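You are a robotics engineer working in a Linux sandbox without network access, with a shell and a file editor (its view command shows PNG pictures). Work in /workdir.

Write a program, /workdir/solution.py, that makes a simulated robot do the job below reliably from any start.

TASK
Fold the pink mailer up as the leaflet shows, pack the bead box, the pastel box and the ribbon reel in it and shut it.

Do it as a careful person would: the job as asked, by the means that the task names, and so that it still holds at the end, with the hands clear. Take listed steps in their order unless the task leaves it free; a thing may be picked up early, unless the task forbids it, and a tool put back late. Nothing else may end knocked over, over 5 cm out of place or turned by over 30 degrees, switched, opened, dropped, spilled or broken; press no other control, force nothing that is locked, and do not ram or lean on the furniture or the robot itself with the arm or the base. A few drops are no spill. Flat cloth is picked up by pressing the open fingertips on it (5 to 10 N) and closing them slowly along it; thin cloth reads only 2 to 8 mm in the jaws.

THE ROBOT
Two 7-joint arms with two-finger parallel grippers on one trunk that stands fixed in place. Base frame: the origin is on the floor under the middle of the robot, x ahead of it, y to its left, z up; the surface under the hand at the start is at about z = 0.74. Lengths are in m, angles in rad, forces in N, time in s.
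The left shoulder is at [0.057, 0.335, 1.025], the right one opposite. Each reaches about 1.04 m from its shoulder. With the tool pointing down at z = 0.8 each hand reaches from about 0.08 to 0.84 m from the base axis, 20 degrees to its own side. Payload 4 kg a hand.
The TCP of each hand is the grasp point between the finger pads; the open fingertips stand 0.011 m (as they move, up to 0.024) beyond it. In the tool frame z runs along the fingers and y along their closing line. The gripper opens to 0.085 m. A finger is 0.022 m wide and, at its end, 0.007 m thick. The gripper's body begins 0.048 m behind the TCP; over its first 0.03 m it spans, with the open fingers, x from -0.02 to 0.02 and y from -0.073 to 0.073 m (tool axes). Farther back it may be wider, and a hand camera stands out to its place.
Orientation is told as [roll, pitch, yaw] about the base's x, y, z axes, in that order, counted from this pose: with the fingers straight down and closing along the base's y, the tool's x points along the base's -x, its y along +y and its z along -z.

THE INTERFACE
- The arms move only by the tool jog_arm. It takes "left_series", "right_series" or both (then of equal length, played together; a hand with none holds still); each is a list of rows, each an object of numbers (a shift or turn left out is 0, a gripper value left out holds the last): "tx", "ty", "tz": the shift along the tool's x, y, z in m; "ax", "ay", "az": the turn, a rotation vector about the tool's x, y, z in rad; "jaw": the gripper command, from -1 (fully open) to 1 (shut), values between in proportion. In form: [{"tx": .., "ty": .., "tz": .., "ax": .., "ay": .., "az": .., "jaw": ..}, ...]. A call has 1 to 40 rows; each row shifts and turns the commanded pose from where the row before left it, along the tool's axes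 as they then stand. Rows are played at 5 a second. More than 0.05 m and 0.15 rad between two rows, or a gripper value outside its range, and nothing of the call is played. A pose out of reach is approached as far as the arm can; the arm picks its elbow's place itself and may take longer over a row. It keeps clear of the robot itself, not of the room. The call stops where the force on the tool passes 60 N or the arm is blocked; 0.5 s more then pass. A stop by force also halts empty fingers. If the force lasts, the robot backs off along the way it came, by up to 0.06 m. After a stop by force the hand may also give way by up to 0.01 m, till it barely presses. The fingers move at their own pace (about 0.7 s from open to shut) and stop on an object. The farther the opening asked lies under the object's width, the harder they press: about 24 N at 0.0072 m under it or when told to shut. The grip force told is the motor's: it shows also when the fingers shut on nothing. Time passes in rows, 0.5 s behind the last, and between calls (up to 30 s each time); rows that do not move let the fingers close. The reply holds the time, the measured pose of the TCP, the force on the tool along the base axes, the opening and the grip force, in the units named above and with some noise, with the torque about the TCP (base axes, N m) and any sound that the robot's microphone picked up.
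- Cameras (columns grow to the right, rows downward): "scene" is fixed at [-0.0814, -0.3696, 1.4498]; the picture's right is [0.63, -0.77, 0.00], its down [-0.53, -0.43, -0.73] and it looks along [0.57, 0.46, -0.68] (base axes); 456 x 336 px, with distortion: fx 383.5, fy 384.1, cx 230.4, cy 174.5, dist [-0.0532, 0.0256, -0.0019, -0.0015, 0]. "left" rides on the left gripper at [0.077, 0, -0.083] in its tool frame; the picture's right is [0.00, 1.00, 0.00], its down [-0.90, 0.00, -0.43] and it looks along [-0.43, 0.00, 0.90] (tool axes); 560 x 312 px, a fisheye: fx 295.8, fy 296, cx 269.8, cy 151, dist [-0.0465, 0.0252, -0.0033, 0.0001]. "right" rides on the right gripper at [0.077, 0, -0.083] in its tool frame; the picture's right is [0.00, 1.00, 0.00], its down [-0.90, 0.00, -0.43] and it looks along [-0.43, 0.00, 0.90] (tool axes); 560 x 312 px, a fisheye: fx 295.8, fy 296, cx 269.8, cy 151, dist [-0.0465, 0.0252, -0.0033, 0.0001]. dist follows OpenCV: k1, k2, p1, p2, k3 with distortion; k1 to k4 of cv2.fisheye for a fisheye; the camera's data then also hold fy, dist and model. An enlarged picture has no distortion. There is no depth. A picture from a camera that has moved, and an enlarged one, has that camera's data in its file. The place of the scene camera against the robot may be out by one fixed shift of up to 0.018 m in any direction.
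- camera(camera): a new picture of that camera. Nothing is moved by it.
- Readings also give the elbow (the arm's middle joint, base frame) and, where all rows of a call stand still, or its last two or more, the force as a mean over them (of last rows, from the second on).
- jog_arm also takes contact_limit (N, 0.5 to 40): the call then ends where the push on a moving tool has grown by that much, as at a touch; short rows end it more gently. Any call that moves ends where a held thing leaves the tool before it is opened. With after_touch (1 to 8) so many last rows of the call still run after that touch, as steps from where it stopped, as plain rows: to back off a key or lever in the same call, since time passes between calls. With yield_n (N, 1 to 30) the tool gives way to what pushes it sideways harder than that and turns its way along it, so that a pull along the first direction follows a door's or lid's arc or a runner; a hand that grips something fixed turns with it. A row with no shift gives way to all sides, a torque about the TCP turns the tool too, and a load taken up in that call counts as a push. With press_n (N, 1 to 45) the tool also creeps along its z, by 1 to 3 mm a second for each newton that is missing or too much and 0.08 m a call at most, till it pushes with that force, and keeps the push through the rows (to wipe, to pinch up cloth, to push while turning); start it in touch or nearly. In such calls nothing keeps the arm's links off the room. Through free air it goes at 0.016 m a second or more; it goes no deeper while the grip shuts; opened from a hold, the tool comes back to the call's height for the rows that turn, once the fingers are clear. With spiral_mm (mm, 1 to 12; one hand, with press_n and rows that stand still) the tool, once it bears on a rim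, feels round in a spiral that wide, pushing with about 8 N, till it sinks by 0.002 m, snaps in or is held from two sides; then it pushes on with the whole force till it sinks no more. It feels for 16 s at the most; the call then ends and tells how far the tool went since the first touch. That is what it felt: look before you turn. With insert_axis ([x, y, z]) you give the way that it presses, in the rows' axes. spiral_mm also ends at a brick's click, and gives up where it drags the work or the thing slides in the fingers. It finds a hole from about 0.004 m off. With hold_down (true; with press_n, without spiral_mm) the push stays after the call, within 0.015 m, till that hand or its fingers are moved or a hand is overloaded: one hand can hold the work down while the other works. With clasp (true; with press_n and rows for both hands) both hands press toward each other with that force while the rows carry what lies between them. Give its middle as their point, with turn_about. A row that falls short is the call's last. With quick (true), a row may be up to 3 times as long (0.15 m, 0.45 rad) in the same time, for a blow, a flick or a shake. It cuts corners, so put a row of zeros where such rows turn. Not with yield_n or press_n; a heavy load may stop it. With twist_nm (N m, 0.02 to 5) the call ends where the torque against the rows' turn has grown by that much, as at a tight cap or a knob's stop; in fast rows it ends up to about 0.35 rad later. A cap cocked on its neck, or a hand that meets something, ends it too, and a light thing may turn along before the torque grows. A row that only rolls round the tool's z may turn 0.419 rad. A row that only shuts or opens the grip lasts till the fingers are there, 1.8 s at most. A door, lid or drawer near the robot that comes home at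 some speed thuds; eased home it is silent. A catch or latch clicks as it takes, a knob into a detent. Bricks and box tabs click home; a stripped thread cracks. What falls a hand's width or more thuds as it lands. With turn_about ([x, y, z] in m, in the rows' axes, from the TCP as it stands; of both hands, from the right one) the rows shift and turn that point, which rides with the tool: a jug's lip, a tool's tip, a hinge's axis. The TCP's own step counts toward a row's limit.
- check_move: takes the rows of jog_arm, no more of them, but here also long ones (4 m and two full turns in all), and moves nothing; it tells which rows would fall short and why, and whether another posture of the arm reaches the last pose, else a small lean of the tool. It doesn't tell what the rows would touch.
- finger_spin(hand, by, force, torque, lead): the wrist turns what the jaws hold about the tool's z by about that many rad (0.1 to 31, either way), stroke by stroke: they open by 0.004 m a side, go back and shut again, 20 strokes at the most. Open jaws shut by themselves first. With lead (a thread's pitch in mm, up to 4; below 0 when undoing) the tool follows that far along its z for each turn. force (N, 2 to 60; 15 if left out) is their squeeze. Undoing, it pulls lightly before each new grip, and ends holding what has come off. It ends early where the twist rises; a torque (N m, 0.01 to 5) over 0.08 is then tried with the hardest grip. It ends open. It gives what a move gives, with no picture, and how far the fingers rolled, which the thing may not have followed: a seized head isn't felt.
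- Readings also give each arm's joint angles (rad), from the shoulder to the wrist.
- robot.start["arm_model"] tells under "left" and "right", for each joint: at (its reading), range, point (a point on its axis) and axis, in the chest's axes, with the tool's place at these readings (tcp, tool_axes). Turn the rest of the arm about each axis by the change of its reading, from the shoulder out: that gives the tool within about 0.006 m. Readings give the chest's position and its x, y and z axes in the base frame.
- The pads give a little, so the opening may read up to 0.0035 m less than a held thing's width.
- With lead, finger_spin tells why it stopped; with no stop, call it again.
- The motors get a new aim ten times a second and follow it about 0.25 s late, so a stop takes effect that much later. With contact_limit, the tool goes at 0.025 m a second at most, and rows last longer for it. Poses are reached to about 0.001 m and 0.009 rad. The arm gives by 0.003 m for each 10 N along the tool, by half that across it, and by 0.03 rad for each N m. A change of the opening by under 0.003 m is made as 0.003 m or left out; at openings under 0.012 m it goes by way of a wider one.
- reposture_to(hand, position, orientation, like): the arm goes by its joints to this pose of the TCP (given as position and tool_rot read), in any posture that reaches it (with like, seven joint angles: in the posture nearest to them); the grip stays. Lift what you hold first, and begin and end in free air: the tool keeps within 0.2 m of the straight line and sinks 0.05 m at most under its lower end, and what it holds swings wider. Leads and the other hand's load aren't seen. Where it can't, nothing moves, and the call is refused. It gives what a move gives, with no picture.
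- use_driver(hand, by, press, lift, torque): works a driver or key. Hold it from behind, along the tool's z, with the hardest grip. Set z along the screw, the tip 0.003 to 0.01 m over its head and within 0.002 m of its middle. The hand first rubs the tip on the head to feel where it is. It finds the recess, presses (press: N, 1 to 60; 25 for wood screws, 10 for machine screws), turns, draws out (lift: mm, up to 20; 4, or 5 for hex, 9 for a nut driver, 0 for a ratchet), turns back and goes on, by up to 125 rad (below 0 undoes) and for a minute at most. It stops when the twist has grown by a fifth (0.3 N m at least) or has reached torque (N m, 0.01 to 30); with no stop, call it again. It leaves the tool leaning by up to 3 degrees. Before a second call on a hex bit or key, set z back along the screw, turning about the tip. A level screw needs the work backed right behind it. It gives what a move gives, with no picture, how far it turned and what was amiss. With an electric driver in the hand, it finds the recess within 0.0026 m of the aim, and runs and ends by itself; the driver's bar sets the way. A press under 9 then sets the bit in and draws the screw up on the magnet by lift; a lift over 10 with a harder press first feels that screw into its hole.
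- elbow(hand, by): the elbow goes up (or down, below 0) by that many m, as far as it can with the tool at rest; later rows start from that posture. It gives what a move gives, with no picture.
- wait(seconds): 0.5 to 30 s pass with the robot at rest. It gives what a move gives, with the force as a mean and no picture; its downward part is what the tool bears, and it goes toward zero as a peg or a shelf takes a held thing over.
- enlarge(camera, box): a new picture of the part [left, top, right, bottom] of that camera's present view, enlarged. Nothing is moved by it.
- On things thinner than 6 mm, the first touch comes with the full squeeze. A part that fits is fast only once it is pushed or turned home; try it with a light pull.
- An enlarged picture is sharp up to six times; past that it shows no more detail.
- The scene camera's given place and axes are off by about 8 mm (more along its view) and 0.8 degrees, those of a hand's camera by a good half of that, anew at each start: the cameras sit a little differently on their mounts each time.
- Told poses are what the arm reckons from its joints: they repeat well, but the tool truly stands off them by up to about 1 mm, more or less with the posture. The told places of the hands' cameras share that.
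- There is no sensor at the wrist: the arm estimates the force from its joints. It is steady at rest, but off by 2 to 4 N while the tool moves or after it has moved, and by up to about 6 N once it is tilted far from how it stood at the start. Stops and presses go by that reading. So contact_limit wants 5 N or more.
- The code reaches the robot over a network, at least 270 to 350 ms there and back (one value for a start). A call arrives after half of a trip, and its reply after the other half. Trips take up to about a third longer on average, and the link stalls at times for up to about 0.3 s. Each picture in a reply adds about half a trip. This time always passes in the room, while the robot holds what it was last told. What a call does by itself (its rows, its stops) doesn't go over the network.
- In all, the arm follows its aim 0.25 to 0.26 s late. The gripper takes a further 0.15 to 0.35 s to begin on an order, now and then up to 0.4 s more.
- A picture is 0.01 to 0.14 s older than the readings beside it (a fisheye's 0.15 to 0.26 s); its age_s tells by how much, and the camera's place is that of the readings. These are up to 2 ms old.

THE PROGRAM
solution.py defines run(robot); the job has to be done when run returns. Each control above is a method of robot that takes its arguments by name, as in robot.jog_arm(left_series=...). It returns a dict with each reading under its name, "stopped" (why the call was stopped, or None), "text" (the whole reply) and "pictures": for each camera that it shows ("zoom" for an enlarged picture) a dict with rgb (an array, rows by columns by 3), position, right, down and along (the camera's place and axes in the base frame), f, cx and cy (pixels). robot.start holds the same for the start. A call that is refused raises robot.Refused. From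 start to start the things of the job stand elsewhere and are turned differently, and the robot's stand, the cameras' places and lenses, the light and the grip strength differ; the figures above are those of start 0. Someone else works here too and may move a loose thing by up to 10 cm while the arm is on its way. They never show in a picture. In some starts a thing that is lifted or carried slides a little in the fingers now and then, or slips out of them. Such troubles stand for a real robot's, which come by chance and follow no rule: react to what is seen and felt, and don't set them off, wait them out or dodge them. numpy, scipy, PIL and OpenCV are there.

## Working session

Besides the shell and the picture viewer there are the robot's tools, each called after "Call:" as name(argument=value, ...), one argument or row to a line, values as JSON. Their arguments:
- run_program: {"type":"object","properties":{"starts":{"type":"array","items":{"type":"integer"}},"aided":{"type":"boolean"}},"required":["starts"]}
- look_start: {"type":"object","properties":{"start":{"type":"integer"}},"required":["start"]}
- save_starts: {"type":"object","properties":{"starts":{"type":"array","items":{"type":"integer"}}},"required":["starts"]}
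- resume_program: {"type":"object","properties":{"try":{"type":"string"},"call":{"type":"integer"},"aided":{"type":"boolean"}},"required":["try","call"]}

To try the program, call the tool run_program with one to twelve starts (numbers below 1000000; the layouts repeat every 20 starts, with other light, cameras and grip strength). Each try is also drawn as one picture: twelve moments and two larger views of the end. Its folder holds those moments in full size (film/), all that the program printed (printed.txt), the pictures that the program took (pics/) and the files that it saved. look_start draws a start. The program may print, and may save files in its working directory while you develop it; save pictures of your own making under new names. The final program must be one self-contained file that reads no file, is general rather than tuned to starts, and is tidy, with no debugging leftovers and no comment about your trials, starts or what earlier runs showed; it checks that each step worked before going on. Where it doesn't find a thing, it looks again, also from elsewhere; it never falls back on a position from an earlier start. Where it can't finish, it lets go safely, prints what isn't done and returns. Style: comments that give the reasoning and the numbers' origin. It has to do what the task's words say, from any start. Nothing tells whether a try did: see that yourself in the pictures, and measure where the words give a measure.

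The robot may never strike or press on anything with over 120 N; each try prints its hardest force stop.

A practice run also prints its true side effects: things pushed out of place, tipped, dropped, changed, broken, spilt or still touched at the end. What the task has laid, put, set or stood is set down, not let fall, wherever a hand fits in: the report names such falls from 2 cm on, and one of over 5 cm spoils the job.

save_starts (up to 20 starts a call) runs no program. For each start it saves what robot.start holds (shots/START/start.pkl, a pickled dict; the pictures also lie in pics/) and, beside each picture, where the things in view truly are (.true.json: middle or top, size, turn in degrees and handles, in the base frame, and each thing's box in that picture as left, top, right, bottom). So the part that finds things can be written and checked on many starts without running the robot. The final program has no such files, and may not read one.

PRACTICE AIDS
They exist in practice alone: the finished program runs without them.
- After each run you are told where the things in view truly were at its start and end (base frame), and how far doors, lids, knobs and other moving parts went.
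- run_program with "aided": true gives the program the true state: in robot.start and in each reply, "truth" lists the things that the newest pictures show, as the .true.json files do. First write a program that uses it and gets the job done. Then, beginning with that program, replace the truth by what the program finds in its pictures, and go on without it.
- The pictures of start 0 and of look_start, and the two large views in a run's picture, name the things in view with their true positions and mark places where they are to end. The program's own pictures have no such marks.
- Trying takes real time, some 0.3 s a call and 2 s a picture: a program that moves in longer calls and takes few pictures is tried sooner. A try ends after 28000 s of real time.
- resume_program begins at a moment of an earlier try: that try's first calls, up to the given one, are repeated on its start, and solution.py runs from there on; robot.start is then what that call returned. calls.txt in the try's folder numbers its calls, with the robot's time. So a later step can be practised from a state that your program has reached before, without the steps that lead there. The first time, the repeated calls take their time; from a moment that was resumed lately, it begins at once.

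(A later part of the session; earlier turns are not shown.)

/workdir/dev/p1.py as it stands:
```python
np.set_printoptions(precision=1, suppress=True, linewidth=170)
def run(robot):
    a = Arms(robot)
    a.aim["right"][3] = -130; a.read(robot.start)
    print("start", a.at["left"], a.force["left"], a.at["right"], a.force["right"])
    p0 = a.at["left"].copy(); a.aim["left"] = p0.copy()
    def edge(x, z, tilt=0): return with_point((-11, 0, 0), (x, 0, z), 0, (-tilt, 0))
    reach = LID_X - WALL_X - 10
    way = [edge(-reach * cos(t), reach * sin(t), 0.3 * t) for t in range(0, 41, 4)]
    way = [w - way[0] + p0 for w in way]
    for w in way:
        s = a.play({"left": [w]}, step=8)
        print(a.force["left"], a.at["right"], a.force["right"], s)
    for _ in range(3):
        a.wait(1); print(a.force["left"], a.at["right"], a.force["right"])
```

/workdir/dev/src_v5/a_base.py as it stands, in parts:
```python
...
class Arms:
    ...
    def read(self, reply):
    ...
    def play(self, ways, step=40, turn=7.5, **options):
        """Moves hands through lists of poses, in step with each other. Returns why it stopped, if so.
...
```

Call:
resume_program(
  try="061_start510",
  call=45,
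)

```text
start 510: the program ran to its end; ended at 116 s after 14 calls; force stops 0; side effects: order box is still touched; order box front is still touched; picture: runs/063_start510/film.png
truly, at the start (base frame, m): pink mailer middle [0.412, 0.012, 0.741], turned -141.0 degrees; bead box middle [0.519, -0.35, 0.749], turned -100.0 degrees; pink mailer inside top [0.415, 0.008, 0.743], turned -141.0 degrees; pastel box middle [0.454, 0.259, 0.748], turned 110.0 degrees; ribbon reel middle [0.342, -0.234, 0.749], turned -81.0 degrees; pink mailer right lid wing middle [0.444, -0.195, 0.741], turned to 0.0 degrees (shut 90.0, open 0.0); pink mailer left front ear middle [0.446, 0.154, 0.741], turned to -0.0 degrees (shut 90.0, open 0.0); pink mailer left outer wall middle [0.509, 0.09, 0.741], turned to -0.0 degrees (shut 90.0, open 0.0); pink mailer tuck flap middle [0.579, -0.194, 0.741], turned to -0.0 degrees (shut 90.0, open 0.0); pink mailer front wall middle [0.355, 0.081, 0.741], turned to 0.0 degrees (shut 90.0, open 0.0); pink mailer left wall top middle [0.536, 0.112, 0.741], turned to 0.0 degrees (shut 90.0, open 0.0); pink mailer lid middle [0.525, -0.128, 0.741], turned to -0.0 degrees (shut 90.0, open 0.0); pink mailer left inner wall middle [0.563, 0.134, 0.741], turned to 0.0 degrees (shut 90.0, open 0.0); pink mailer right back ear middle [0.378, -0.131, 0.741], turned to 0.0 degrees (shut 90.0, open 0.0); pink mailer left back ear middle [0.559, 0.016, 0.741], turned to 0.0 degrees (shut 90.0, open 0.0); pink mailer back wall middle [0.469, -0.059, 0.741], turned to -0.0 degrees (shut 90.0, open 0.0)
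truly, at the end (base frame, m): pink mailer middle [0.359, 0.021, 0.741], turned -90.0 degrees; bead box middle [0.519, -0.35, 0.749], turned -100.0 degrees; pink mailer inside top [0.363, 0.021, 0.743], turned -90.0 degrees; pastel box middle [0.527, 0.304, 0.748], turned 110.0 degrees; ribbon reel middle [0.344, -0.236, 0.749], turned -84.0 degrees; pink mailer back wall middle [0.45, 0.021, 0.742], turned to 0.1 degrees (shut 90.0, open 0.0); pink mailer front wall middle [0.274, 0.021, 0.759], turned to 33.1 degrees (shut 90.0, open 0.0); pink mailer left back ear middle [0.448, 0.138, 0.742], turned to 0.0 degrees (shut 90.0, open 0.0); pink mailer left front ear middle [0.274, 0.137, 0.758], turned to 0.1 degrees (shut 90.0, open 0.0); pink mailer left outer wall middle [0.359, 0.146, 0.742], turned to 0.7 degrees (shut 90.0, open 0.0); pink mailer lid middle [0.538, 0.022, 0.742], turned to -0.1 degrees (shut 90.0, open 0.0); pink mailer right back ear middle [0.448, -0.095, 0.742], turned to 0.1 degrees (shut 90.0, open 0.0); pink mailer left wall top middle [0.359, 0.181, 0.742], turned to -0.1 degrees (shut 90.0, open 0.0); pink mailer left lid wing middle [0.539, 0.127, 0.742], turned to 0.1 degrees (shut 90.0, open 0.0); pink mailer right front ear middle [0.275, -0.095, 0.758], turned to 0.0 degrees (shut 90.0, open 0.0); pink mailer right outer wall middle [0.359, -0.104, 0.742], turned to 0.1 degrees (shut 90.0, open 0.0)
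truly, parts that move: pink mailer right lid wing turns from 90 (shut) to 0 (open) degrees: 0 at the start, 0 to 0 on the way, 0 at the end; pink mailer left front ear turns from 90 (shut) to 0 (open) degrees: -0 at the start, -0 to 0.1 on the way, 0.1 at the end; pink mailer left outer wall turns from 90 (shut) to 0 (open) degrees: -0 at the start, -0 to 0.7 on the way, 0.7 at the end; pink mailer tuck flap turns from 90 (shut) to 0 (open) degrees: -0 at the start, -0 to -0 on the way, -0 at the end; pink mailer front wall turns from 90 (shut) to 0 (open) degrees: 0 at the start, 0 to 33.1 on the way, 33.1 at the end; pink mailer left wall top turns from 90 (shut) to 0 (open) degrees: 0 at the start, -0.1 to 0 on the way, -0.1 at the end; pink mailer lid turns from 90 (shut) to 0 (open) degrees: -0 at the start, -0.1 to -0 on the way, -0.1 at the end; pink mailer left inner wall turns from 90 (shut) to 0 (open) degrees: 0 at the start, 0 to 0 on the way, -0 at the end
start [223.3  50.3 740.7  -0.5   1.   -0.    0. ] [-12.8   0.1   6.4] [ 400.6   50.5  743.8 -129.8   25.   -21.8    0. ] [ 1.7 -3.7 27.6]
[-12.6  -0.3   5.6] [ 400.6   50.6  743.9 -129.9   24.9  -21.7    0. ] [ 1.8 -3.7 27.6] None
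[-13.9   3.8   0.4] [ 401.    50.7  743.9 -129.9   24.8  -21.7    0. ] [ 2.3 -3.6 27.5] None
[-13.4   1.2   0.2] [ 401.3   51.   743.9 -130.    24.8  -21.8    0. ] [ 2.7 -3.3 27.6] None
[-14.1   1.8  -0.3] [ 401.3   51.   743.9 -130.    24.8  -21.8    0. ] [ 2.9 -3.1 27.3] None
[-14.5  -0.2  -0.2] [ 401.5   51.   743.9 -130.    24.8  -21.8    0. ] [ 2.9 -3.1 27.4] None
[-12.6  -0.1  -2. ] [ 402.3   50.9  743.9 -129.8   24.7  -21.7    0. ] [ 3.8 -2.8 27.3] None
[-12.1   1.8  -1.7] [ 402.4   50.9  743.9 -129.9   24.7  -21.8    0. ] [ 3.8 -2.7 27.1] None
[-16.    0.8   1.6] [ 402.7   50.9  743.9 -129.9   24.7  -21.8    0. ] [ 4.1 -2.7 27.2] None
[-16.    2.1   3.8] [ 402.8   50.9  743.9 -129.9   24.7  -21.8    0. ] [ 4.2 -2.7 27. ] None
[-15.1   4.5   5.1] [ 402.7   50.9  743.9 -129.9   24.6  -21.8    0. ] [ 4.5 -2.5 26.8] None
[-16.1   2.3   5.5] [ 402.8   50.9  743.9 -129.9   24.6  -21.8    0. ] [ 4.5 -2.6 26.9] None
[-15.7   2.5   5.8] [ 402.9   50.9  743.9 -129.9   24.6  -21.8    0. ] [ 4.6 -2.5 26.8]
[-15.4   2.4   5.7] [ 403.    50.9  743.9 -129.9   24.5  -21.8    0. ] [ 4.6 -2.5 26.8]
[-15.3   2.4   5.9] [ 403.1   50.9  743.9 -130.    24.5  -21.8    0. ] [ 4.7 -2.4 26.6]
```

```bash
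cd /workdir; python3 - <<'E'
s=open('dev/p1.py').read()
s=s.replace('''    for w in way:
        s = a.play({"left": [w]}, step=8)
''','''    for part in (way[:8], way[8:9], way[9:10], way[10:]):
        s = a.play({"left": part}, step=8)
''')
open('dev/p2.py','w').write(s)
E
cat src/a_base.py dev/p2.py > solution.py
```

```text
(no output)
```

Call:
resume_program(
  try="061_start510",
  call=45,
)

```text
start 510: the program ran to its end; ended at 111 s after 7 calls; force stops 0; side effects: order box is still touched; order box front is still touched; picture: runs/064_start510/film.png
truly, at the start (base frame, m): pink mailer middle [0.412, 0.012, 0.741], turned -141.0 degrees; bead box middle [0.519, -0.35, 0.749], turned -100.0 degrees; pink mailer inside top [0.415, 0.008, 0.743], turned -141.0 degrees; pastel box middle [0.454, 0.259, 0.748], turned 110.0 degrees; ribbon reel middle [0.342, -0.234, 0.749], turned -81.0 degrees; pink mailer right lid wing middle [0.444, -0.195, 0.741], turned to 0.0 degrees (shut 90.0, open 0.0); pink mailer left front ear middle [0.446, 0.154, 0.741], turned to -0.0 degrees (shut 90.0, open 0.0); pink mailer left outer wall middle [0.509, 0.09, 0.741], turned to -0.0 degrees (shut 90.0, open 0.0); pink mailer tuck flap middle [0.579, -0.194, 0.741], turned to -0.0 degrees (shut 90.0, open 0.0); pink mailer front wall middle [0.355, 0.081, 0.741], turned to 0.0 degrees (shut 90.0, open 0.0); pink mailer left wall top middle [0.536, 0.112, 0.741], turned to 0.0 degrees (shut 90.0, open 0.0); pink mailer lid middle [0.525, -0.128, 0.741], turned to -0.0 degrees (shut 90.0, open 0.0); pink mailer left inner wall middle [0.563, 0.134, 0.741], turned to 0.0 degrees (shut 90.0, open 0.0); pink mailer right back ear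 middle [0.378, -0.131, 0.741], turned to 0.0 degrees (shut 90.0, open 0.0); pink mailer left back ear middle [0.559, 0.016, 0.741], turned to 0.0 degrees (shut 90.0, open 0.0); pink mailer back wall middle [0.469, -0.059, 0.741], turned to -0.0 degrees (shut 90.0, open 0.0)
truly, at the end (base frame, m): pink mailer middle [0.36, 0.021, 0.741], turned -90.0 degrees; bead box middle [0.519, -0.35, 0.749], turned -100.0 degrees; pink mailer inside top [0.364, 0.021, 0.743], turned -90.0 degrees; pastel box middle [0.527, 0.304, 0.748], turned 110.0 degrees; ribbon reel middle [0.344, -0.236, 0.749], turned -84.0 degrees; pink mailer back wall middle [0.451, 0.021, 0.742], turned to 0.1 degrees (shut 90.0, open 0.0); pink mailer front wall middle [0.275, 0.022, 0.758], turned to 31.7 degrees (shut 90.0, open 0.0); pink mailer left back ear middle [0.45, 0.137, 0.742], turned to 0.0 degrees (shut 90.0, open 0.0); pink mailer left front ear middle [0.276, 0.138, 0.757], turned to 0.1 degrees (shut 90.0, open 0.0); pink mailer left outer wall middle [0.36, 0.146, 0.742], turned to 0.8 degrees (shut 90.0, open 0.0); pink mailer lid middle [0.54, 0.021, 0.742], turned to -0.1 degrees (shut 90.0, open 0.0); pink mailer right back ear middle [0.449, -0.095, 0.742], turned to 0.2 degrees (shut 90.0, open 0.0); pink mailer left wall top middle [0.36, 0.181, 0.742], turned to -0.1 degrees (shut 90.0, open 0.0); pink mailer left lid wing middle [0.54, 0.126, 0.742], turned to 0.1 degrees (shut 90.0, open 0.0); pink mailer right front ear middle [0.275, -0.095, 0.757], turned to 0.0 degrees (shut 90.0, open 0.0); pink mailer right outer wall middle [0.36, -0.104, 0.742], turned to 0.2 degrees (shut 90.0, open 0.0)
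truly, parts that move: pink mailer right lid wing turns from 90 (shut) to 0 (open) degrees: 0 at the start, 0 to 0 on the way, 0 at the end; pink mailer left front ear turns from 90 (shut) to 0 (open) degrees: -0 at the start, -0 to 0.1 on the way, 0.1 at the end; pink mailer left outer wall turns from 90 (shut) to 0 (open) degrees: -0 at the start, -0 to 0.9 on the way, 0.8 at the end; pink mailer tuck flap turns from 90 (shut) to 0 (open) degrees: -0 at the start, -0 to -0 on the way, -0 at the end; pink mailer front wall turns from 90 (shut) to 0 (open) degrees: 0 at the start, 0 to 31.7 on the way, 31.7 at the end; pink mailer left wall top turns from 90 (shut) to 0 (open) degrees: 0 at the start, -0.1 to 0 on the way, -0.1 at the end; pink mailer lid turns from 90 (shut) to 0 (open) degrees: -0 at the start, -0.1 to -0 on the way, -0.1 at the end; pink mailer left inner wall turns from 90 (shut) to 0 (open) degrees: 0 at the start, 0 to 0 on the way, 0 at the end
start [223.3  50.3 740.7  -0.5   1.   -0.    0. ] [-12.8   0.1   6.4] [ 400.6   50.5  743.8 -129.8   25.   -21.8    0. ] [ 1.7 -3.7 27.6]
[-11.4   2.1   1.5] [ 402.9   50.9  743.8 -130.    24.7  -21.9    0. ] [ 4.  -2.2 26.5] None
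[-12.1   1.3   2.3] [ 402.9   51.   743.8 -130.    24.6  -21.9    0. ] [ 4.  -2.3 26.7] None
[-14.    3.6   4.2] [ 403.    51.   743.8 -130.    24.6  -21.9    0. ] [ 3.9 -2.4 26.6] None
[-15.4   1.7   4.8] [ 403.    51.   743.8 -130.    24.6  -21.9    0. ] [ 4.2 -2.2 26.3] None
[-15.2   1.7   5.1] [ 403.1   51.   743.8 -130.    24.5  -21.9    0. ] [ 4.2 -2.3 26.4]
[-15.    1.7   5.1] [ 403.2   51.   743.8 -130.    24.5  -21.9    0. ] [ 4.2 -2.3 26.3]
[-14.9   1.7   5. ] [ 403.3   51.   743.8 -130.    24.5  -21.9    0. ] [ 4.2 -2.1 26.3]
```

```bash
cd /workdir; cp dev/final_v6.py solution.py
```

```text
(no output)
```

Call:
run_program(
  starts=[512,513,514,515,516,517,518,519,520,521,522,523],
)

```text
start 512: the program ran to its end; ended at 777 s after 357 calls; force stops 0; side effects: none; picture: runs/065_start512/film.png
truly, at the start (base frame, m): pink mailer middle [0.457, -0.172, 0.741], turned -80.0 degrees; bead box middle [0.599, -0.382, 0.749], turned 111.0 degrees; pink mailer inside top [0.461, -0.171, 0.743], turned -80.0 degrees; pastel box middle [0.595, 0.198, 0.748], turned -72.0 degrees; ribbon reel middle [0.381, -0.402, 0.749], turned 52.0 degrees; pink mailer right inner wall middle [0.49, -0.363, 0.741], turned to 0.0 degrees (shut 90.0, open 0.0); pink mailer right wall top middle [0.484, -0.329, 0.741], turned to 0.0 degrees (shut 90.0, open 0.0); pink mailer left back ear middle [0.525, -0.042, 0.741], turned to 0.0 degrees (shut 90.0, open 0.0); pink mailer right outer wall middle [0.478, -0.295, 0.741], turned to -0.0 degrees (shut 90.0, open 0.0); pink mailer left lid wing middle [0.616, -0.037, 0.741], turned to 0.0 degrees (shut 90.0, open 0.0); pink mailer left outer wall middle [0.436, -0.049, 0.741], turned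 to -0.0 degrees (shut 90.0, open 0.0); pink mailer left wall top middle [0.43, -0.014, 0.741], turned to 0.0 degrees (shut 90.0, open 0.0); pink mailer right front ear middle [0.389, -0.301, 0.741], turned to -0.0 degrees (shut 90.0, open 0.0); pink mailer right back ear middle [0.564, -0.271, 0.741], turned to 0.0 degrees (shut 90.0, open 0.0); pink mailer left inner wall middle [0.424, 0.02, 0.741], turned to 0.0 degrees (shut 90.0, open 0.0); pink mailer back wall middle [0.546, -0.156, 0.741], turned to -0.0 degrees (shut 90.0, open 0.0)
truly, at the end (base frame, m): pink mailer left wall top middle [0.481, 0.089, 0.804], turned to 92.5 degrees (shut 90.0, open 0.0); pink mailer right wall top middle [0.483, -0.092, 0.804], turned to 90.7 degrees (shut 90.0, open 0.0); pink mailer left outer wall middle [0.481, 0.092, 0.773], turned to 89.6 degrees (shut 90.0, open 0.0); pink mailer right outer wall middle [0.483, -0.095, 0.773], turned to 89.6 degrees (shut 90.0, open 0.0); pink mailer left front ear middle [0.448, 0.088, 0.772], turned to 89.5 degrees (shut 90.0, open 0.0); pink mailer left inner wall middle [0.481, 0.085, 0.773], turned to 86.9 degrees (shut 90.0, open 0.0); pink mailer right lid wing middle [0.484, -0.083, 0.779], turned to 92.5 degrees (shut 90.0, open 0.0); pink mailer right inner wall middle [0.483, -0.088, 0.773], turned to 88.6 degrees (shut 90.0, open 0.0); pink mailer lid middle [0.482, -0.002, 0.802], turned to 91.2 degrees (shut 90.0, open 0.0); pink mailer front wall middle [0.423, -0.002, 0.773], turned to 89.2 degrees (shut 90.0, open 0.0); pink mailer tuck flap middle [0.426, -0.002, 0.772], turned to 88.4 degrees (shut 90.0, open 0.0); pink mailer back wall middle [0.54, -0.001, 0.773], turned to 91.1 degrees (shut 90.0, open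 0.0); teal t-shirt middle [0.534, 0.561, 0.763], its own corners (two of the hem, then the upper outer ends) [[0.453, 0.519, 0.742], [0.536, 0.48, 0.755], [0.61, 0.491, 0.751], [0.474, 0.65, 0.741]], the middle of its top edge [0.646, 0.557, 0.754], 24% lying open; mailer leaflet middle [0.876, -0.09, 0.873], turned -90.0 degrees
truly, parts that move: pink mailer right inner wall turns from 90 (shut) to 0 (open) degrees: 0 at the start, 0 to 108.8 on the way, 88.6 at the end; pink mailer right wall top turns from 90 (shut) to 0 (open) degrees: 0 at the start, 0 to 98.8 on the way, 90.7 at the end; pink mailer left back ear turns from 90 (shut) to 0 (open) degrees: 0 at the start, -44.7 to 159.1 on the way, 89.5 at the end; pink mailer right outer wall turns from 90 (shut) to 0 (open) degrees: -0 at the start, -0.1 to 90.4 on the way, 89.6 at the end; pink mailer left lid wing turns from 90 (shut) to 0 (open) degrees: 0 at the start, 0 to 160.8 on the way, 94.6 at the end; pink mailer left outer wall turns from 90 (shut) to 0 (open) degrees: -0 at the start, -0 to 90.4 on the way, 89.6 at the end; pink mailer left wall top turns from 90 (shut) to 0 (open) degrees: 0 at the start, 0 to 99.7 on the way, 92.5 at the end; pink mailer right front ear turns from 90 (shut) to 0 (open) degrees: -0 at the start, -6.7 to 164.2 on the way, 89.5 at the end
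The mailer is folded, packed and shut.

start 513: the program ran to its end; ended at 850 s after 379 calls; force stops 0; side effects: none; picture: runs/065_start513/film.png
truly, at the start (base frame, m): pink mailer middle [0.444, 0.067, 0.741], turned -69.0 degrees; bead box middle [0.329, -0.151, 0.749], turned -99.0 degrees; pink mailer inside top [0.448, 0.068, 0.743], turned -69.0 degrees; pastel box middle [0.459, 0.401, 0.748], turned -64.0 degrees; ribbon reel middle [0.422, -0.186, 0.749], turned 74.0 degrees; pink mailer right inner wall middle [0.515, -0.114, 0.741], turned to 0.0 degrees (shut 90.0, open 0.0); pink mailer right wall top middle [0.503, -0.082, 0.741], turned to 0.0 degrees (shut 90.0, open 0.0); pink mailer right outer wall middle [0.49, -0.049, 0.741], turned to -0.0 degrees (shut 90.0, open 0.0); pink mailer right front ear middle [0.404, -0.074, 0.741], turned to -0.0 degrees (shut 90.0, open 0.0); pink mailer right back ear middle [0.57, -0.009, 0.741], turned to 0.0 degrees (shut 90.0, open 0.0); pink mailer left inner wall middle [0.373, 0.248, 0.741], turned to 0.0 degrees (shut 90.0, open 0.0); pink mailer left back ear middle [0.485, 0.208, 0.741], turned to 0.0 degrees (shut 90.0, open 0.0); pink mailer left wall top middle [0.386, 0.216, 0.741], turned to 0.0 degrees (shut 90.0, open 0.0); pink mailer left outer wall middle [0.398, 0.183, 0.741], turned to -0.0 degrees (shut 90.0, open 0.0); pink mailer left lid wing middle [0.573, 0.231, 0.741], turned to 0.0 degrees (shut 90.0, open 0.0); pink mailer right lid wing middle [0.65, 0.035, 0.741], turned to 0.0 degrees (shut 90.0, open 0.0)
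truly, at the end (base frame, m): pink mailer left wall top middle [0.455, 0.094, 0.804], turned to 92.8 degrees (shut 90.0, open 0.0); pink mailer right wall top middle [0.456, -0.086, 0.804], turned to 92.4 degrees (shut 90.0, open 0.0); pink mailer left outer wall middle [0.455, 0.097, 0.773], turned to 89.6 degrees (shut 90.0, open 0.0); pink mailer right outer wall middle [0.456, -0.09, 0.773], turned to 89.6 degrees (shut 90.0, open 0.0); pink mailer left front ear middle [0.422, 0.094, 0.772], turned to 89.5 degrees (shut 90.0, open 0.0); pink mailer right lid wing middle [0.456, -0.076, 0.779], turned to 95.6 degrees (shut 90.0, open 0.0); pink mailer right inner wall middle [0.456, -0.083, 0.773], turned to 86.9 degrees (shut 90.0, open 0.0); pink mailer left inner wall middle [0.455, 0.09, 0.773], turned to 86.5 degrees (shut 90.0, open 0.0); pink mailer lid middle [0.456, 0.004, 0.803], turned to 90.7 degrees (shut 90.0, open 0.0); pink mailer tuck flap middle [0.399, 0.004, 0.773], turned to 88.9 degrees (shut 90.0, open 0.0); pink mailer front wall middle [0.396, 0.004, 0.773], turned to 89.2 degrees (shut 90.0, open 0.0); pink mailer back wall middle [0.514, 0.004, 0.773], turned to 91.2 degrees (shut 90.0, open 0.0); owl wing middle [0.538, -0.465, 0.745], turned -76.0 degrees; owl beak middle [0.646, -0.481, 0.745], turned -55.0 degrees; mailer leaflet middle [0.837, 0.07, 0.873], turned -90.0 degrees
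truly, parts that move: pink mailer right inner wall turns from 90 (shut) to 0 (open) degrees: 0 at the start, 0 to 109.4 on the way, 86.9 at the end; pink mailer right wall top turns from 90 (shut) to 0 (open) degrees: 0 at the start, 0 to 99.1 on the way, 92.4 at the end; pink mailer right outer wall turns from 90 (shut) to 0 (open) degrees: -0 at the start, -0.1 to 90.4 on the way, 89.6 at the end; pink mailer right front ear turns from 90 (shut) to 0 (open) degrees: -0 at the start, -5.8 to 164.1 on the way, 89.5 at the end; pink mailer right back ear turns from 90 (shut) to 0 (open) degrees: 0 at the start, -49.1 to 159.5 on the way, 89.5 at the end; pink mailer left inner wall turns from 90 (shut) to 0 (open) degrees: 0 at the start, 0 to 109.5 on the way, 86.5 at the end; pink mailer left back ear turns from 90 (shut) to 0 (open) degrees: 0 at the start, -49.1 to 157.8 on the way, 89.5 at the end; pink mailer left wall top turns from 90 (shut) to 0 (open) degrees: 0 at the start, 0 to 99.2 on the way, 92.8 at the end
Trouble with packing the bead box: a finger came down on something.
The mailer is folded, packed and shut.

start 514: the program ran to its end; ended at 811 s after 374 calls; force stops 0; side effects: none; picture: runs/065_start514/film.png
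truly, at the start (base frame, m): pink mailer middle [0.405, -0.157, 0.741], turned -76.0 degrees; bead box middle [0.663, -0.385, 0.749], turned -127.0 degrees; pink mailer inside top [0.409, -0.156, 0.743], turned -76.0 degrees; pastel box middle [0.498, 0.228, 0.748], turned 158.0 degrees; ribbon reel middle [0.369, -0.419, 0.749], turned -154.0 degrees; owl wing middle [0.538, -0.615, 0.745], turned -76.0 degrees; owl beak middle [0.646, -0.631, 0.745], turned -55.0 degrees; pink mailer right inner wall middle [0.451, -0.346, 0.741], turned to 0.0 degrees (shut 90.0, open 0.0); owl belly middle [0.498, -0.715, 0.745], turned -114.0 degrees; pink mailer left lid wing middle [0.555, -0.012, 0.741], turned to 0.0 degrees (shut 90.0, open 0.0); eye disc middle [0.623, -0.725, 0.745], turned 90.0 degrees; pink mailer left back ear middle [0.464, -0.023, 0.741], turned to 0.0 degrees (shut 90.0, open 0.0); pink mailer right wall top middle [0.443, -0.313, 0.741], turned to 0.0 degrees (shut 90.0, open 0.0); pink mailer lid middle [0.579, -0.115, 0.741], turned to -0.0 degrees (shut 90.0, open 0.0); pink mailer right outer wall middle [0.434, -0.279, 0.741], turned to -0.0 degrees (shut 90.0, open 0.0); pink mailer tuck flap middle [0.662, -0.094, 0.741], turned to -0.0 degrees (shut 90.0, open 0.0)
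truly, at the end (base frame, m): pink mailer left wall top middle [0.457, 0.099, 0.804], turned to 92.9 degrees (shut 90.0, open 0.0); pink mailer right wall top middle [0.46, -0.081, 0.804], turned to 92.1 degrees (shut 90.0, open 0.0); pink mailer left outer wall middle [0.457, 0.102, 0.773], turned to 89.6 degrees (shut 90.0, open 0.0); pink mailer right outer wall middle [0.46, -0.085, 0.773], turned to 89.6 degrees (shut 90.0, open 0.0); pink mailer left front ear middle [0.424, 0.098, 0.772], turned to 89.5 degrees (shut 90.0, open 0.0); pink mailer left inner wall middle [0.457, 0.095, 0.773], turned to 86.5 degrees (shut 90.0, open 0.0); pink mailer right inner wall middle [0.46, -0.077, 0.773], turned to 87.3 degrees (shut 90.0, open 0.0); pink mailer right lid wing middle [0.46, -0.071, 0.779], turned to 95.9 degrees (shut 90.0, open 0.0); pink mailer lid middle [0.459, 0.009, 0.802], turned to 91.1 degrees (shut 90.0, open 0.0); pink mailer front wall middle [0.399, 0.008, 0.773], turned to 89.3 degrees (shut 90.0, open 0.0); pink mailer tuck flap middle [0.402, 0.008, 0.772], turned to 88.5 degrees (shut 90.0, open 0.0); pink mailer back wall middle [0.517, 0.01, 0.773], turned to 91.1 degrees (shut 90.0, open 0.0); teal t-shirt middle [0.484, 0.561, 0.763], its own corners (two of the hem, then the upper outer ends) [[0.403, 0.519, 0.742], [0.486, 0.481, 0.755], [0.56, 0.491, 0.751], [0.423, 0.65, 0.741]], the middle of its top edge [0.595, 0.558, 0.754], 24% lying open; mailer leaflet middle [0.829, -0.066, 0.873], turned -92.0 degrees
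truly, parts that move: pink mailer right inner wall turns from 90 (shut) to 0 (open) degrees: 0 at the start, 0 to 109.8 on the way, 87.3 at the end; pink mailer left lid wing turns from 90 (shut) to 0 (open) degrees: 0 at the start, 0 to 161.1 on the way, 94.9 at the end; pink mailer left back ear turns from 90 (shut) to 0 (open) degrees: 0 at the start, -46.5 to 158.7 on the way, 89.5 at the end; pink mailer right wall top turns from 90 (shut) to 0 (open) degrees: 0 at the start, 0 to 99.2 on the way, 92.1 at the end; pink mailer lid turns from 90 (shut) to 0 (open) degrees: -0 at the start, -4.1 to 91.1 on the way, 91.1 at the end; pink mailer right outer wall turns from 90 (shut) to 0 (open) degrees: -0 at the start, -0.1 to 90.4 on the way, 89.6 at the end; pink mailer tuck flap turns from 90 (shut) to 0 (open) degrees: -0 at the start, -0.1 to 108.6 on the way, 88.5 at the end; pink mailer left inner wall turns from 90 (shut) to 0 (open) degrees: 0 at the start, 0 to 110.3 on the way, 86.5 at the end
Trouble with packing the bead box: the bead box is not square between the fingers.
The mailer is folded, packed and shut.

start 515: the program ran to its end; ended at 841 s after 368 calls; force stops 0; side effects: none; picture: runs/065_start515/film.png
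truly, at the start (base frame, m): pink mailer middle [0.326, -0.025, 0.741], turned -97.0 degrees; bead box middle [0.565, -0.234, 0.749], turned -108.0 degrees; pink mailer inside top [0.33, -0.025, 0.743], turned -97.0 degrees; pastel box middle [0.485, 0.323, 0.748], turned -178.0 degrees; ribbon reel middle [0.354, -0.315, 0.749], turned -51.0 degrees; pink mailer left lid wing middle [0.518, 0.057, 0.741], turned to 0.0 degrees (shut 90.0, open 0.0); pink mailer left back ear middle [0.429, 0.079, 0.741], turned to 0.0 degrees (shut 90.0, open 0.0); pink mailer left inner wall middle [0.35, 0.168, 0.741], turned to 0.0 degrees (shut 90.0, open 0.0); pink mailer left wall top middle [0.346, 0.134, 0.741], turned to 0.0 degrees (shut 90.0, open 0.0); pink mailer left outer wall middle [0.342, 0.099, 0.741], turned to -0.0 degrees (shut 90.0, open 0.0); owl beak middle [0.596, -0.581, 0.745], turned -55.0 degrees; owl wing middle [0.488, -0.565, 0.745], turned -76.0 degrees; pink mailer lid middle [0.504, -0.047, 0.741], turned to -0.0 degrees (shut 90.0, open 0.0); pink mailer back wall middle [0.416, -0.036, 0.741], turned to -0.0 degrees (shut 90.0, open 0.0); pink mailer tuck flap middle [0.589, -0.058, 0.741], turned to -0.0 degrees (shut 90.0, open 0.0); pink mailer right lid wing middle [0.492, -0.152, 0.741], turned to 0.0 degrees (shut 90.0, open 0.0)
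truly, at the end (base frame, m): pink mailer right wall top middle [0.459, -0.083, 0.804], turned to 92.4 degrees (shut 90.0, open 0.0); pink mailer left wall top middle [0.461, 0.097, 0.804], turned to 92.8 degrees (shut 90.0, open 0.0); pink mailer right outer wall middle [0.459, -0.087, 0.773], turned to 89.6 degrees (shut 90.0, open 0.0); pink mailer left outer wall middle [0.461, 0.101, 0.773], turned to 89.6 degrees (shut 90.0, open 0.0); pink mailer left front ear middle [0.428, 0.097, 0.772], turned to 89.5 degrees (shut 90.0, open 0.0); pink mailer right lid wing middle [0.46, -0.073, 0.779], turned to 94.3 degrees (shut 90.0, open 0.0); pink mailer right inner wall middle [0.459, -0.079, 0.773], turned to 86.9 degrees (shut 90.0, open 0.0); pink mailer left lid wing middle [0.461, 0.087, 0.779], turned to 94.1 degrees (shut 90.0, open 0.0); pink mailer left inner wall middle [0.461, 0.093, 0.773], turned to 86.6 degrees (shut 90.0, open 0.0); pink mailer lid middle [0.46, 0.007, 0.802], turned to 91.1 degrees (shut 90.0, open 0.0); pink mailer front wall middle [0.401, 0.008, 0.773], turned to 89.2 degrees (shut 90.0, open 0.0); pink mailer tuck flap middle [0.404, 0.007, 0.772], turned to 88.5 degrees (shut 90.0, open 0.0); pink mailer back wall middle [0.518, 0.006, 0.773], turned to 91.2 degrees (shut 90.0, open 0.0); owl wing middle [0.488, -0.565, 0.745], turned -76.0 degrees; mailer leaflet middle [0.778, -0.022, 0.873], turned -91.0 degrees; teal t-shirt middle [0.434, 0.611, 0.763], its own corners (two of the hem, then the upper outer ends) [[0.353, 0.569, 0.742], [0.436, 0.531, 0.755], [0.51, 0.541, 0.751], [0.373, 0.7, 0.741]], the middle of its top edge [0.545, 0.608, 0.754], 24% lying open
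truly, parts that move: pink mailer left lid wing turns from 90 (shut) to 0 (open) degrees: 0 at the start, 0 to 163.6 on the way, 94.1 at the end; pink mailer left back ear turns from 90 (shut) to 0 (open) degrees: 0 at the start, -49.9 to 158.7 on the way, 89.5 at the end; pink mailer left inner wall turns from 90 (shut) to 0 (open) degrees: 0 at the start, 0 to 109.7 on the way, 86.6 at the end; pink mailer left wall top turns from 90 (shut) to 0 (open) degrees: 0 at the start, 0 to 99.6 on the way, 92.8 at the end; pink mailer left outer wall turns from 90 (shut) to 0 (open) degrees: -0 at the start, -0 to 90.4 on the way, 89.6 at the end; pink mailer lid turns from 90 (shut) to 0 (open) degrees: -0 at the start, -3.3 to 91.1 on the way, 91.1 at the end; pink mailer back wall turns from 90 (shut) to 0 (open) degrees: -0 at the start, -0 to 153.9 on the way, 91.2 at the end; pink mailer tuck flap turns from 90 (shut) to 0 (open) degrees: -0 at the start, -0.6 to 112.6 on the way, 88.5 at the end
Trouble with packing the bead box: the bead box is not square between the fingers.
Trouble with packing the pastel box: the left hand has lost its hold.
The mailer is folded, packed and shut.

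start 516: the program ran to its end; ended at 812 s after 363 calls; force stops 0; side effects: none; picture: runs/065_start516/film.png
truly, at the start (base frame, m): pink mailer middle [0.429, -0.05, 0.741], turned -101.0 degrees; bead box middle [0.489, -0.344, 0.749], turned 156.0 degrees; pink mailer inside top [0.433, -0.05, 0.743], turned -101.0 degrees; pastel box middle [0.634, 0.151, 0.748], turned -162.0 degrees; ribbon reel middle [0.647, -0.283, 0.749], turned 119.0 degrees; pink mailer left back ear middle [0.539, 0.048, 0.741], turned to 0.0 degrees (shut 90.0, open 0.0); pink mailer left inner wall middle [0.466, 0.141, 0.741], turned to 0.0 degrees (shut 90.0, open 0.0); pink mailer left wall top middle [0.459, 0.107, 0.741], turned to 0.0 degrees (shut 90.0, open 0.0); pink mailer left outer wall middle [0.453, 0.073, 0.741], turned to -0.0 degrees (shut 90.0, open 0.0); pink mailer left lid wing middle [0.626, 0.02, 0.741], turned to 0.0 degrees (shut 90.0, open 0.0); pink mailer left front ear middle [0.364, 0.081, 0.741], turned to -0.0 degrees (shut 90.0, open 0.0); pink mailer back wall middle [0.519, -0.067, 0.741], turned to -0.0 degrees (shut 90.0, open 0.0); pink mailer right inner wall middle [0.393, -0.24, 0.741], turned to 0.0 degrees (shut 90.0, open 0.0); pink mailer lid middle [0.606, -0.083, 0.741], turned to -0.0 degrees (shut 90.0, open 0.0); pink mailer right back ear middle [0.495, -0.18, 0.741], turned to 0.0 degrees (shut 90.0, open 0.0); pink mailer right wall top middle [0.4, -0.207, 0.741], turned to 0.0 degrees (shut 90.0, open 0.0)
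truly, at the end (base frame, m): pink mailer left wall top middle [0.456, 0.067, 0.804], turned to 92.5 degrees (shut 90.0, open 0.0); pink mailer right wall top middle [0.46, -0.113, 0.804], turned to 92.4 degrees (shut 90.0, open 0.0); pink mailer left outer wall middle [0.456, 0.07, 0.773], turned to 89.6 degrees (shut 90.0, open 0.0); pink mailer right outer wall middle [0.46, -0.117, 0.773], turned to 89.6 degrees (shut 90.0, open 0.0); pink mailer left front ear middle [0.423, 0.066, 0.772], turned to 89.5 degrees (shut 90.0, open 0.0); pink mailer left inner wall middle [0.456, 0.063, 0.773], turned to 86.9 degrees (shut 90.0, open 0.0); pink mailer right inner wall middle [0.46, -0.109, 0.773], turned to 87.0 degrees (shut 90.0, open 0.0); pink mailer right lid wing middle [0.461, -0.103, 0.779], turned to 95.0 degrees (shut 90.0, open 0.0); pink mailer lid middle [0.459, -0.023, 0.802], turned to 91.2 degrees (shut 90.0, open 0.0); pink mailer front wall middle [0.399, -0.024, 0.773], turned to 89.3 degrees (shut 90.0, open 0.0); pink mailer tuck flap middle [0.402, -0.024, 0.772], turned to 88.4 degrees (shut 90.0, open 0.0); pink mailer back wall middle [0.517, -0.022, 0.773], turned to 91.1 degrees (shut 90.0, open 0.0); owl wing middle [0.538, -0.565, 0.745], turned -76.0 degrees; owl beak middle [0.646, -0.581, 0.745], turned -55.0 degrees
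truly, parts that move: pink mailer left back ear turns from 90 (shut) to 0 (open) degrees: 0 at the start, -44.2 to 158.7 on the way, 89.5 at the end; pink mailer left inner wall turns from 90 (shut) to 0 (open) degrees: 0 at the start, 0 to 110.5 on the way, 86.9 at the end; pink mailer left wall top turns from 90 (shut) to 0 (open) degrees: 0 at the start, -0.1 to 99.7 on the way, 92.5 at the end; pink mailer left outer wall turns from 90 (shut) to 0 (open) degrees: -0 at the start, -0 to 90.4 on the way, 89.6 at the end; pink mailer left lid wing turns from 90 (shut) to 0 (open) degrees: 0 at the start, 0 to 162.4 on the way, 95.5 at the end; pink mailer left front ear turns from 90 (shut) to 0 (open) degrees: -0 at the start, -6.4 to 163.4 on the way, 89.5 at the end; pink mailer back wall turns from 90 (shut) to 0 (open) degrees: -0 at the start, -0 to 152.4 on the way, 91.1 at the end; pink mailer right inner wall turns from 90 (shut) to 0 (open) degrees: 0 at the start, 0 to 108.7 on the way, 87 at the end
Trouble with packing the bead box: the bead box is not square between the fingers.
The mailer is folded, packed and shut.

start 517: the program ran to its end; ended at 820 s after 385 calls; force stops 0; side effects: none; picture: runs/065_start517/film.png
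truly, at the start (base frame, m): pink mailer middle [0.432, 0.08, 0.741], turned -122.0 degrees; bead box middle [0.398, -0.196, 0.749], turned -121.0 degrees; pink mailer inside top [0.436, 0.078, 0.743], turned -122.0 degrees; pastel box middle [0.624, 0.271, 0.748], turned -33.0 degrees; ribbon reel middle [0.538, -0.208, 0.749], turned 146.0 degrees; pink mailer left wall top middle [0.517, 0.215, 0.741], turned to 0.0 degrees (shut 90.0, open 0.0); pink mailer left outer wall middle [0.499, 0.186, 0.741], turned to -0.0 degrees (shut 90.0, open 0.0); pink mailer left inner wall middle [0.536, 0.244, 0.741], turned to 0.0 degrees (shut 90.0, open 0.0); pink mailer left front ear middle [0.419, 0.226, 0.741], turned to -0.0 degrees (shut 90.0, open 0.0); pink mailer left back ear middle [0.57, 0.131, 0.741], turned to 0.0 degrees (shut 90.0, open 0.0); pink mailer right lid wing middle [0.528, -0.105, 0.741], turned to 0.0 degrees (shut 90.0, open 0.0); pink mailer front wall middle [0.356, 0.128, 0.741], turned to 0.0 degrees (shut 90.0, open 0.0); pink mailer back wall middle [0.509, 0.032, 0.741], turned to -0.0 degrees (shut 90.0, open 0.0); pink mailer left lid wing middle [0.641, 0.073, 0.741], turned to 0.0 degrees (shut 90.0, open 0.0); pink mailer right back ear middle [0.446, -0.066, 0.741], turned to 0.0 degrees (shut 90.0, open 0.0); pink mailer tuck flap middle [0.656, -0.061, 0.741], turned to -0.0 degrees (shut 90.0, open 0.0)
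truly, at the end (base frame, m): pink mailer right wall top middle [0.457, -0.043, 0.804], turned to 92.2 degrees (shut 90.0, open 0.0); pink mailer left wall top middle [0.462, 0.137, 0.804], turned to 92.5 degrees (shut 90.0, open 0.0); pink mailer right outer wall middle [0.457, -0.047, 0.773], turned to 89.6 degrees (shut 90.0, open 0.0); pink mailer left outer wall middle [0.462, 0.14, 0.773], turned to 89.6 degrees (shut 90.0, open 0.0); pink mailer left front ear middle [0.429, 0.138, 0.772], turned to 89.5 degrees (shut 90.0, open 0.0); pink mailer right inner wall middle [0.458, -0.039, 0.773], turned to 87.1 degrees (shut 90.0, open 0.0); pink mailer right lid wing middle [0.458, -0.032, 0.779], turned to 97.3 degrees (shut 90.0, open 0.0); pink mailer left inner wall middle [0.462, 0.133, 0.773], turned to 86.9 degrees (shut 90.0, open 0.0); pink mailer lid middle [0.46, 0.047, 0.802], turned to 91.1 degrees (shut 90.0, open 0.0); pink mailer front wall middle [0.4, 0.048, 0.773], turned to 89.2 degrees (shut 90.0, open 0.0); pink mailer tuck flap middle [0.403, 0.048, 0.772], turned to 88.4 degrees (shut 90.0, open 0.0); pink mailer back wall middle [0.518, 0.046, 0.773], turned to 91.2 degrees (shut 90.0, open 0.0); mailer leaflet middle [0.829, -0.052, 0.873], turned -89.0 degrees; teal t-shirt middle [0.484, 0.661, 0.763], its own corners (two of the hem, then the upper outer ends) [[0.403, 0.619, 0.742], [0.486, 0.58, 0.755], [0.56, 0.591, 0.751], [0.424, 0.75, 0.741]], the middle of its top edge [0.596, 0.657, 0.754], 24% lying open
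truly, parts that move: pink mailer left wall top turns from 90 (shut) to 0 (open) degrees: 0 at the start, 0 to 99.7 on the way, 92.5 at the end; pink mailer left outer wall turns from 90 (shut) to 0 (open) degrees: -0 at the start, -0 to 90.4 on the way, 89.6 at the end; pink mailer left inner wall turns from 90 (shut) to 0 (open) degrees: 0 at the start, 0 to 109.5 on the way, 86.9 at the end; pink mailer left front ear turns from 90 (shut) to 0 (open) degrees: -0 at the start, -8.4 to 165 on the way, 89.5 at the end; pink mailer left back ear turns from 90 (shut) to 0 (open) degrees: 0 at the start, -55.2 to 160.3 on the way, 89.5 at the end; pink mailer right lid wing turns from 90 (shut) to 0 (open) degrees: 0 at the start, 0 to 165.2 on the way, 97.3 at the end; pink mailer front wall turns from 90 (shut) to 0 (open) degrees: 0 at the start, 0 to 138.9 on the way, 89.2 at the end; pink mailer back wall turns from 90 (shut) to 0 (open) degrees: -0 at the start, -0 to 155.3 on the way, 91.2 at the end
The mailer is folded, packed and shut.

start 518: the program ran to its end; ended at 829 s after 380 calls; force stops 0; side effects: none; picture: runs/065_start518/film.png
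truly, at the start (base frame, m): pink mailer middle [0.485, 0.052, 0.741], turned -63.0 degrees; bead box middle [0.585, -0.259, 0.749], turned 125.0 degrees; pink mailer inside top [0.489, 0.054, 0.743], turned -63.0 degrees; pastel box middle [0.711, 0.324, 0.748], turned -129.0 degrees; ribbon reel middle [0.721, -0.139, 0.749], turned -65.0 degrees; pink mailer left back ear middle [0.511, 0.197, 0.741], turned to 0.0 degrees (shut 90.0, open 0.0); pink mailer right inner wall middle [0.574, -0.12, 0.741], turned to 0.0 degrees (shut 90.0, open 0.0); pink mailer left outer wall middle [0.428, 0.163, 0.741], turned to -0.0 degrees (shut 90.0, open 0.0); pink mailer left wall top middle [0.412, 0.194, 0.741], turned to 0.0 degrees (shut 90.0, open 0.0); pink mailer left lid wing middle [0.597, 0.229, 0.741], turned to 0.0 degrees (shut 90.0, open 0.0); pink mailer right wall top middle [0.559, -0.09, 0.741], turned to 0.0 degrees (shut 90.0, open 0.0); pink mailer left inner wall middle [0.396, 0.225, 0.741], turned to 0.0 degrees (shut 90.0, open 0.0); pink mailer right front ear middle [0.459, -0.092, 0.741], turned to -0.0 degrees (shut 90.0, open 0.0); pink mailer back wall middle [0.566, 0.094, 0.741], turned to -0.0 degrees (shut 90.0, open 0.0); pink mailer right outer wall middle [0.543, -0.059, 0.741], turned to -0.0 degrees (shut 90.0, open 0.0); pink mailer lid middle [0.645, 0.135, 0.741], turned to -0.0 degrees (shut 90.0, open 0.0)
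truly, at the end (base frame, m): pink mailer left wall top middle [0.465, 0.095, 0.804], turned to 91.1 degrees (shut 90.0, open 0.0); pink mailer right wall top middle [0.472, -0.086, 0.805], turned to 87.7 degrees (shut 90.0, open 0.0); pink mailer left outer wall middle [0.465, 0.098, 0.773], turned to 89.6 degrees (shut 90.0, open 0.0); pink mailer left front ear middle [0.432, 0.093, 0.772], turned to 89.5 degrees (shut 90.0, open 0.0); pink mailer right outer wall middle [0.472, -0.089, 0.773], turned to 89.6 degrees (shut 90.0, open 0.0); pink mailer left inner wall middle [0.466, 0.091, 0.773], turned to 88.3 degrees (shut 90.0, open 0.0); pink mailer right lid wing middle [0.472, -0.076, 0.779], turned to 93.4 degrees (shut 90.0, open 0.0); pink mailer right inner wall middle [0.472, -0.082, 0.774], turned to 91.7 degrees (shut 90.0, open 0.0); pink mailer lid middle [0.469, 0.005, 0.803], turned to 90.7 degrees (shut 90.0, open 0.0); pink mailer tuck flap middle [0.412, 0.003, 0.773], turned to 88.9 degrees (shut 90.0, open 0.0); pink mailer front wall middle [0.409, 0.002, 0.773], turned to 89.2 degrees (shut 90.0, open 0.0); pink mailer back wall middle [0.527, 0.007, 0.773], turned to 91.1 degrees (shut 90.0, open 0.0); owl wing middle [0.588, -0.465, 0.745], turned -76.0 degrees; owl belly middle [0.548, -0.565, 0.745], turned -114.0 degrees; owl beak middle [0.696, -0.481, 0.745], turned -55.0 degrees
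truly, parts that move: pink mailer left back ear turns from 90 (shut) to 0 (open) degrees: 0 at the start, -37.5 to 158.1 on the way, 89.5 at the end; pink mailer right inner wall turns from 90 (shut) to 0 (open) degrees: 0 at the start, 0 to 110 on the way, 91.7 at the end; pink mailer left outer wall turns from 90 (shut) to 0 (open) degrees: -0 at the start, -0 to 90.4 on the way, 89.6 at the end; pink mailer left wall top turns from 90 (shut) to 0 (open) degrees: 0 at the start, 0 to 99.7 on the way, 91.1 at the end; pink mailer left lid wing turns from 90 (shut) to 0 (open) degrees: 0 at the start, 0 to 160.9 on the way, 94.4 at the end; pink mailer right wall top turns from 90 (shut) to 0 (open) degrees: 0 at the start, 0 to 98.7 on the way, 87.7 at the end; pink mailer left inner wall turns from 90 (shut) to 0 (open) degrees: 0 at the start, 0 to 110.1 on the way, 88.3 at the end; pink mailer right front ear turns from 90 (shut) to 0 (open) degrees: -0 at the start, -5.4 to 164 on the way, 89.5 at the end
Trouble with packing the bead box: a finger came down on something.
The mailer is folded, packed and shut.

start 519: the program ran to its end; ended at 775 s after 348 calls; force stops 0; side effects: none; picture: runs/065_start519/film.png
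truly, at the start (base frame, m): pink mailer middle [0.339, 0.017, 0.741], turned -99.0 degrees; bead box middle [0.621, -0.234, 0.749], turned 69.0 degrees; pink mailer inside top [0.343, 0.017, 0.743], turned -99.0 degrees; pastel box middle [0.629, 0.24, 0.748], turned 63.0 degrees; ribbon reel middle [0.486, -0.266, 0.749], turned 142.0 degrees; pink mailer right lid wing middle [0.5, -0.116, 0.741], turned to 0.0 degrees (shut 90.0, open 0.0); pink mailer left lid wing middle [0.534, 0.092, 0.741], turned to 0.0 degrees (shut 90.0, open 0.0); pink mailer left back ear middle [0.446, 0.117, 0.741], turned to 0.0 degrees (shut 90.0, open 0.0); pink mailer right back ear middle [0.408, -0.112, 0.741], turned to 0.0 degrees (shut 90.0, open 0.0); pink mailer left wall top middle [0.366, 0.175, 0.741], turned to 0.0 degrees (shut 90.0, open 0.0); pink mailer left inner wall middle [0.371, 0.209, 0.741], turned to 0.0 degrees (shut 90.0, open 0.0); pink mailer left outer wall middle [0.36, 0.141, 0.741], turned to -0.0 degrees (shut 90.0, open 0.0); pink mailer lid middle [0.516, -0.012, 0.741], turned to -0.0 degrees (shut 90.0, open 0.0); pink mailer right inner wall middle [0.307, -0.174, 0.741], turned to 0.0 degrees (shut 90.0, open 0.0); pink mailer back wall middle [0.429, 0.002, 0.741], turned to -0.0 degrees (shut 90.0, open 0.0); pink mailer right wall top middle [0.313, -0.14, 0.741], turned to 0.0 degrees (shut 90.0, open 0.0)
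truly, at the end (base frame, m): pink mailer left wall top middle [0.46, 0.135, 0.804], turned to 93.1 degrees (shut 90.0, open 0.0); pink mailer right wall top middle [0.465, -0.045, 0.804], turned to 92.3 degrees (shut 90.0, open 0.0); pink mailer left outer wall middle [0.46, 0.139, 0.773], turned to 89.6 degrees (shut 90.0, open 0.0); pink mailer right outer wall middle [0.465, -0.048, 0.773], turned to 89.6 degrees (shut 90.0, open 0.0); pink mailer left front ear middle [0.427, 0.134, 0.772], turned to 89.5 degrees (shut 90.0, open 0.0); pink mailer left lid wing middle [0.461, 0.125, 0.779], turned to 94.8 degrees (shut 90.0, open 0.0); pink mailer left inner wall middle [0.46, 0.132, 0.773], turned to 86.3 degrees (shut 90.0, open 0.0); pink mailer right inner wall middle [0.465, -0.041, 0.773], turned to 87.0 degrees (shut 90.0, open 0.0); pink mailer right lid wing middle [0.465, -0.034, 0.779], turned to 96.2 degrees (shut 90.0, open 0.0); pink mailer lid middle [0.463, 0.045, 0.802], turned to 91.1 degrees (shut 90.0, open 0.0); pink mailer front wall middle [0.403, 0.044, 0.773], turned to 89.2 degrees (shut 90.0, open 0.0); pink mailer tuck flap middle [0.406, 0.044, 0.772], turned to 88.5 degrees (shut 90.0, open 0.0); pink mailer back wall middle [0.521, 0.047, 0.773], turned to 91.2 degrees (shut 90.0, open 0.0); owl wing middle [0.488, -0.515, 0.745], turned -76.0 degrees; mailer leaflet middle [0.778, 0.01, 0.873], turned -91.0 degrees; teal t-shirt middle [0.434, 0.661, 0.763], its own corners (two of the hem, then the upper outer ends) [[0.353, 0.619, 0.742], [0.436, 0.58, 0.755], [0.51, 0.591, 0.751], [0.374, 0.75, 0.741]], the middle of its top edge [0.546, 0.657, 0.754], 24% lying open
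truly, parts that move: pink mailer right lid wing turns from 90 (shut) to 0 (open) degrees: 0 at the start, 0 to 163.1 on the way, 96.2 at the end; pink mailer left lid wing turns from 90 (shut) to 0 (open) degrees: 0 at the start, 0 to 160.8 on the way, 94.8 at the end; pink mailer left back ear turns from 90 (shut) to 0 (open) degrees: 0 at the start, -46.4 to 160.1 on the way, 89.5 at the end; pink mailer right back ear turns from 90 (shut) to 0 (open) degrees: 0 at the start, -46.4 to 157.1 on the way, 89.5 at the end; pink mailer left wall top turns from 90 (shut) to 0 (open) degrees: 0 at the start, 0 to 99.7 on the way, 93.1 at the end; pink mailer left inner wall turns from 90 (shut) to 0 (open) degrees: 0 at the start, 0 to 109.9 on the way, 86.3 at the end; pink mailer left outer wall turns from 90 (shut) to 0 (open) degrees: -0 at the start, -0 to 90.4 on the way, 89.6 at the end; pink mailer lid turns from 90 (shut) to 0 (open) degrees: -0 at the start, -4.3 to 91.1 on the way, 91.1 at the end
The mailer is folded, packed and shut.

start 520: the program ran to its end; ended at 785 s after 366 calls; force stops 0; side effects: none; picture: runs/065_start520/film.png
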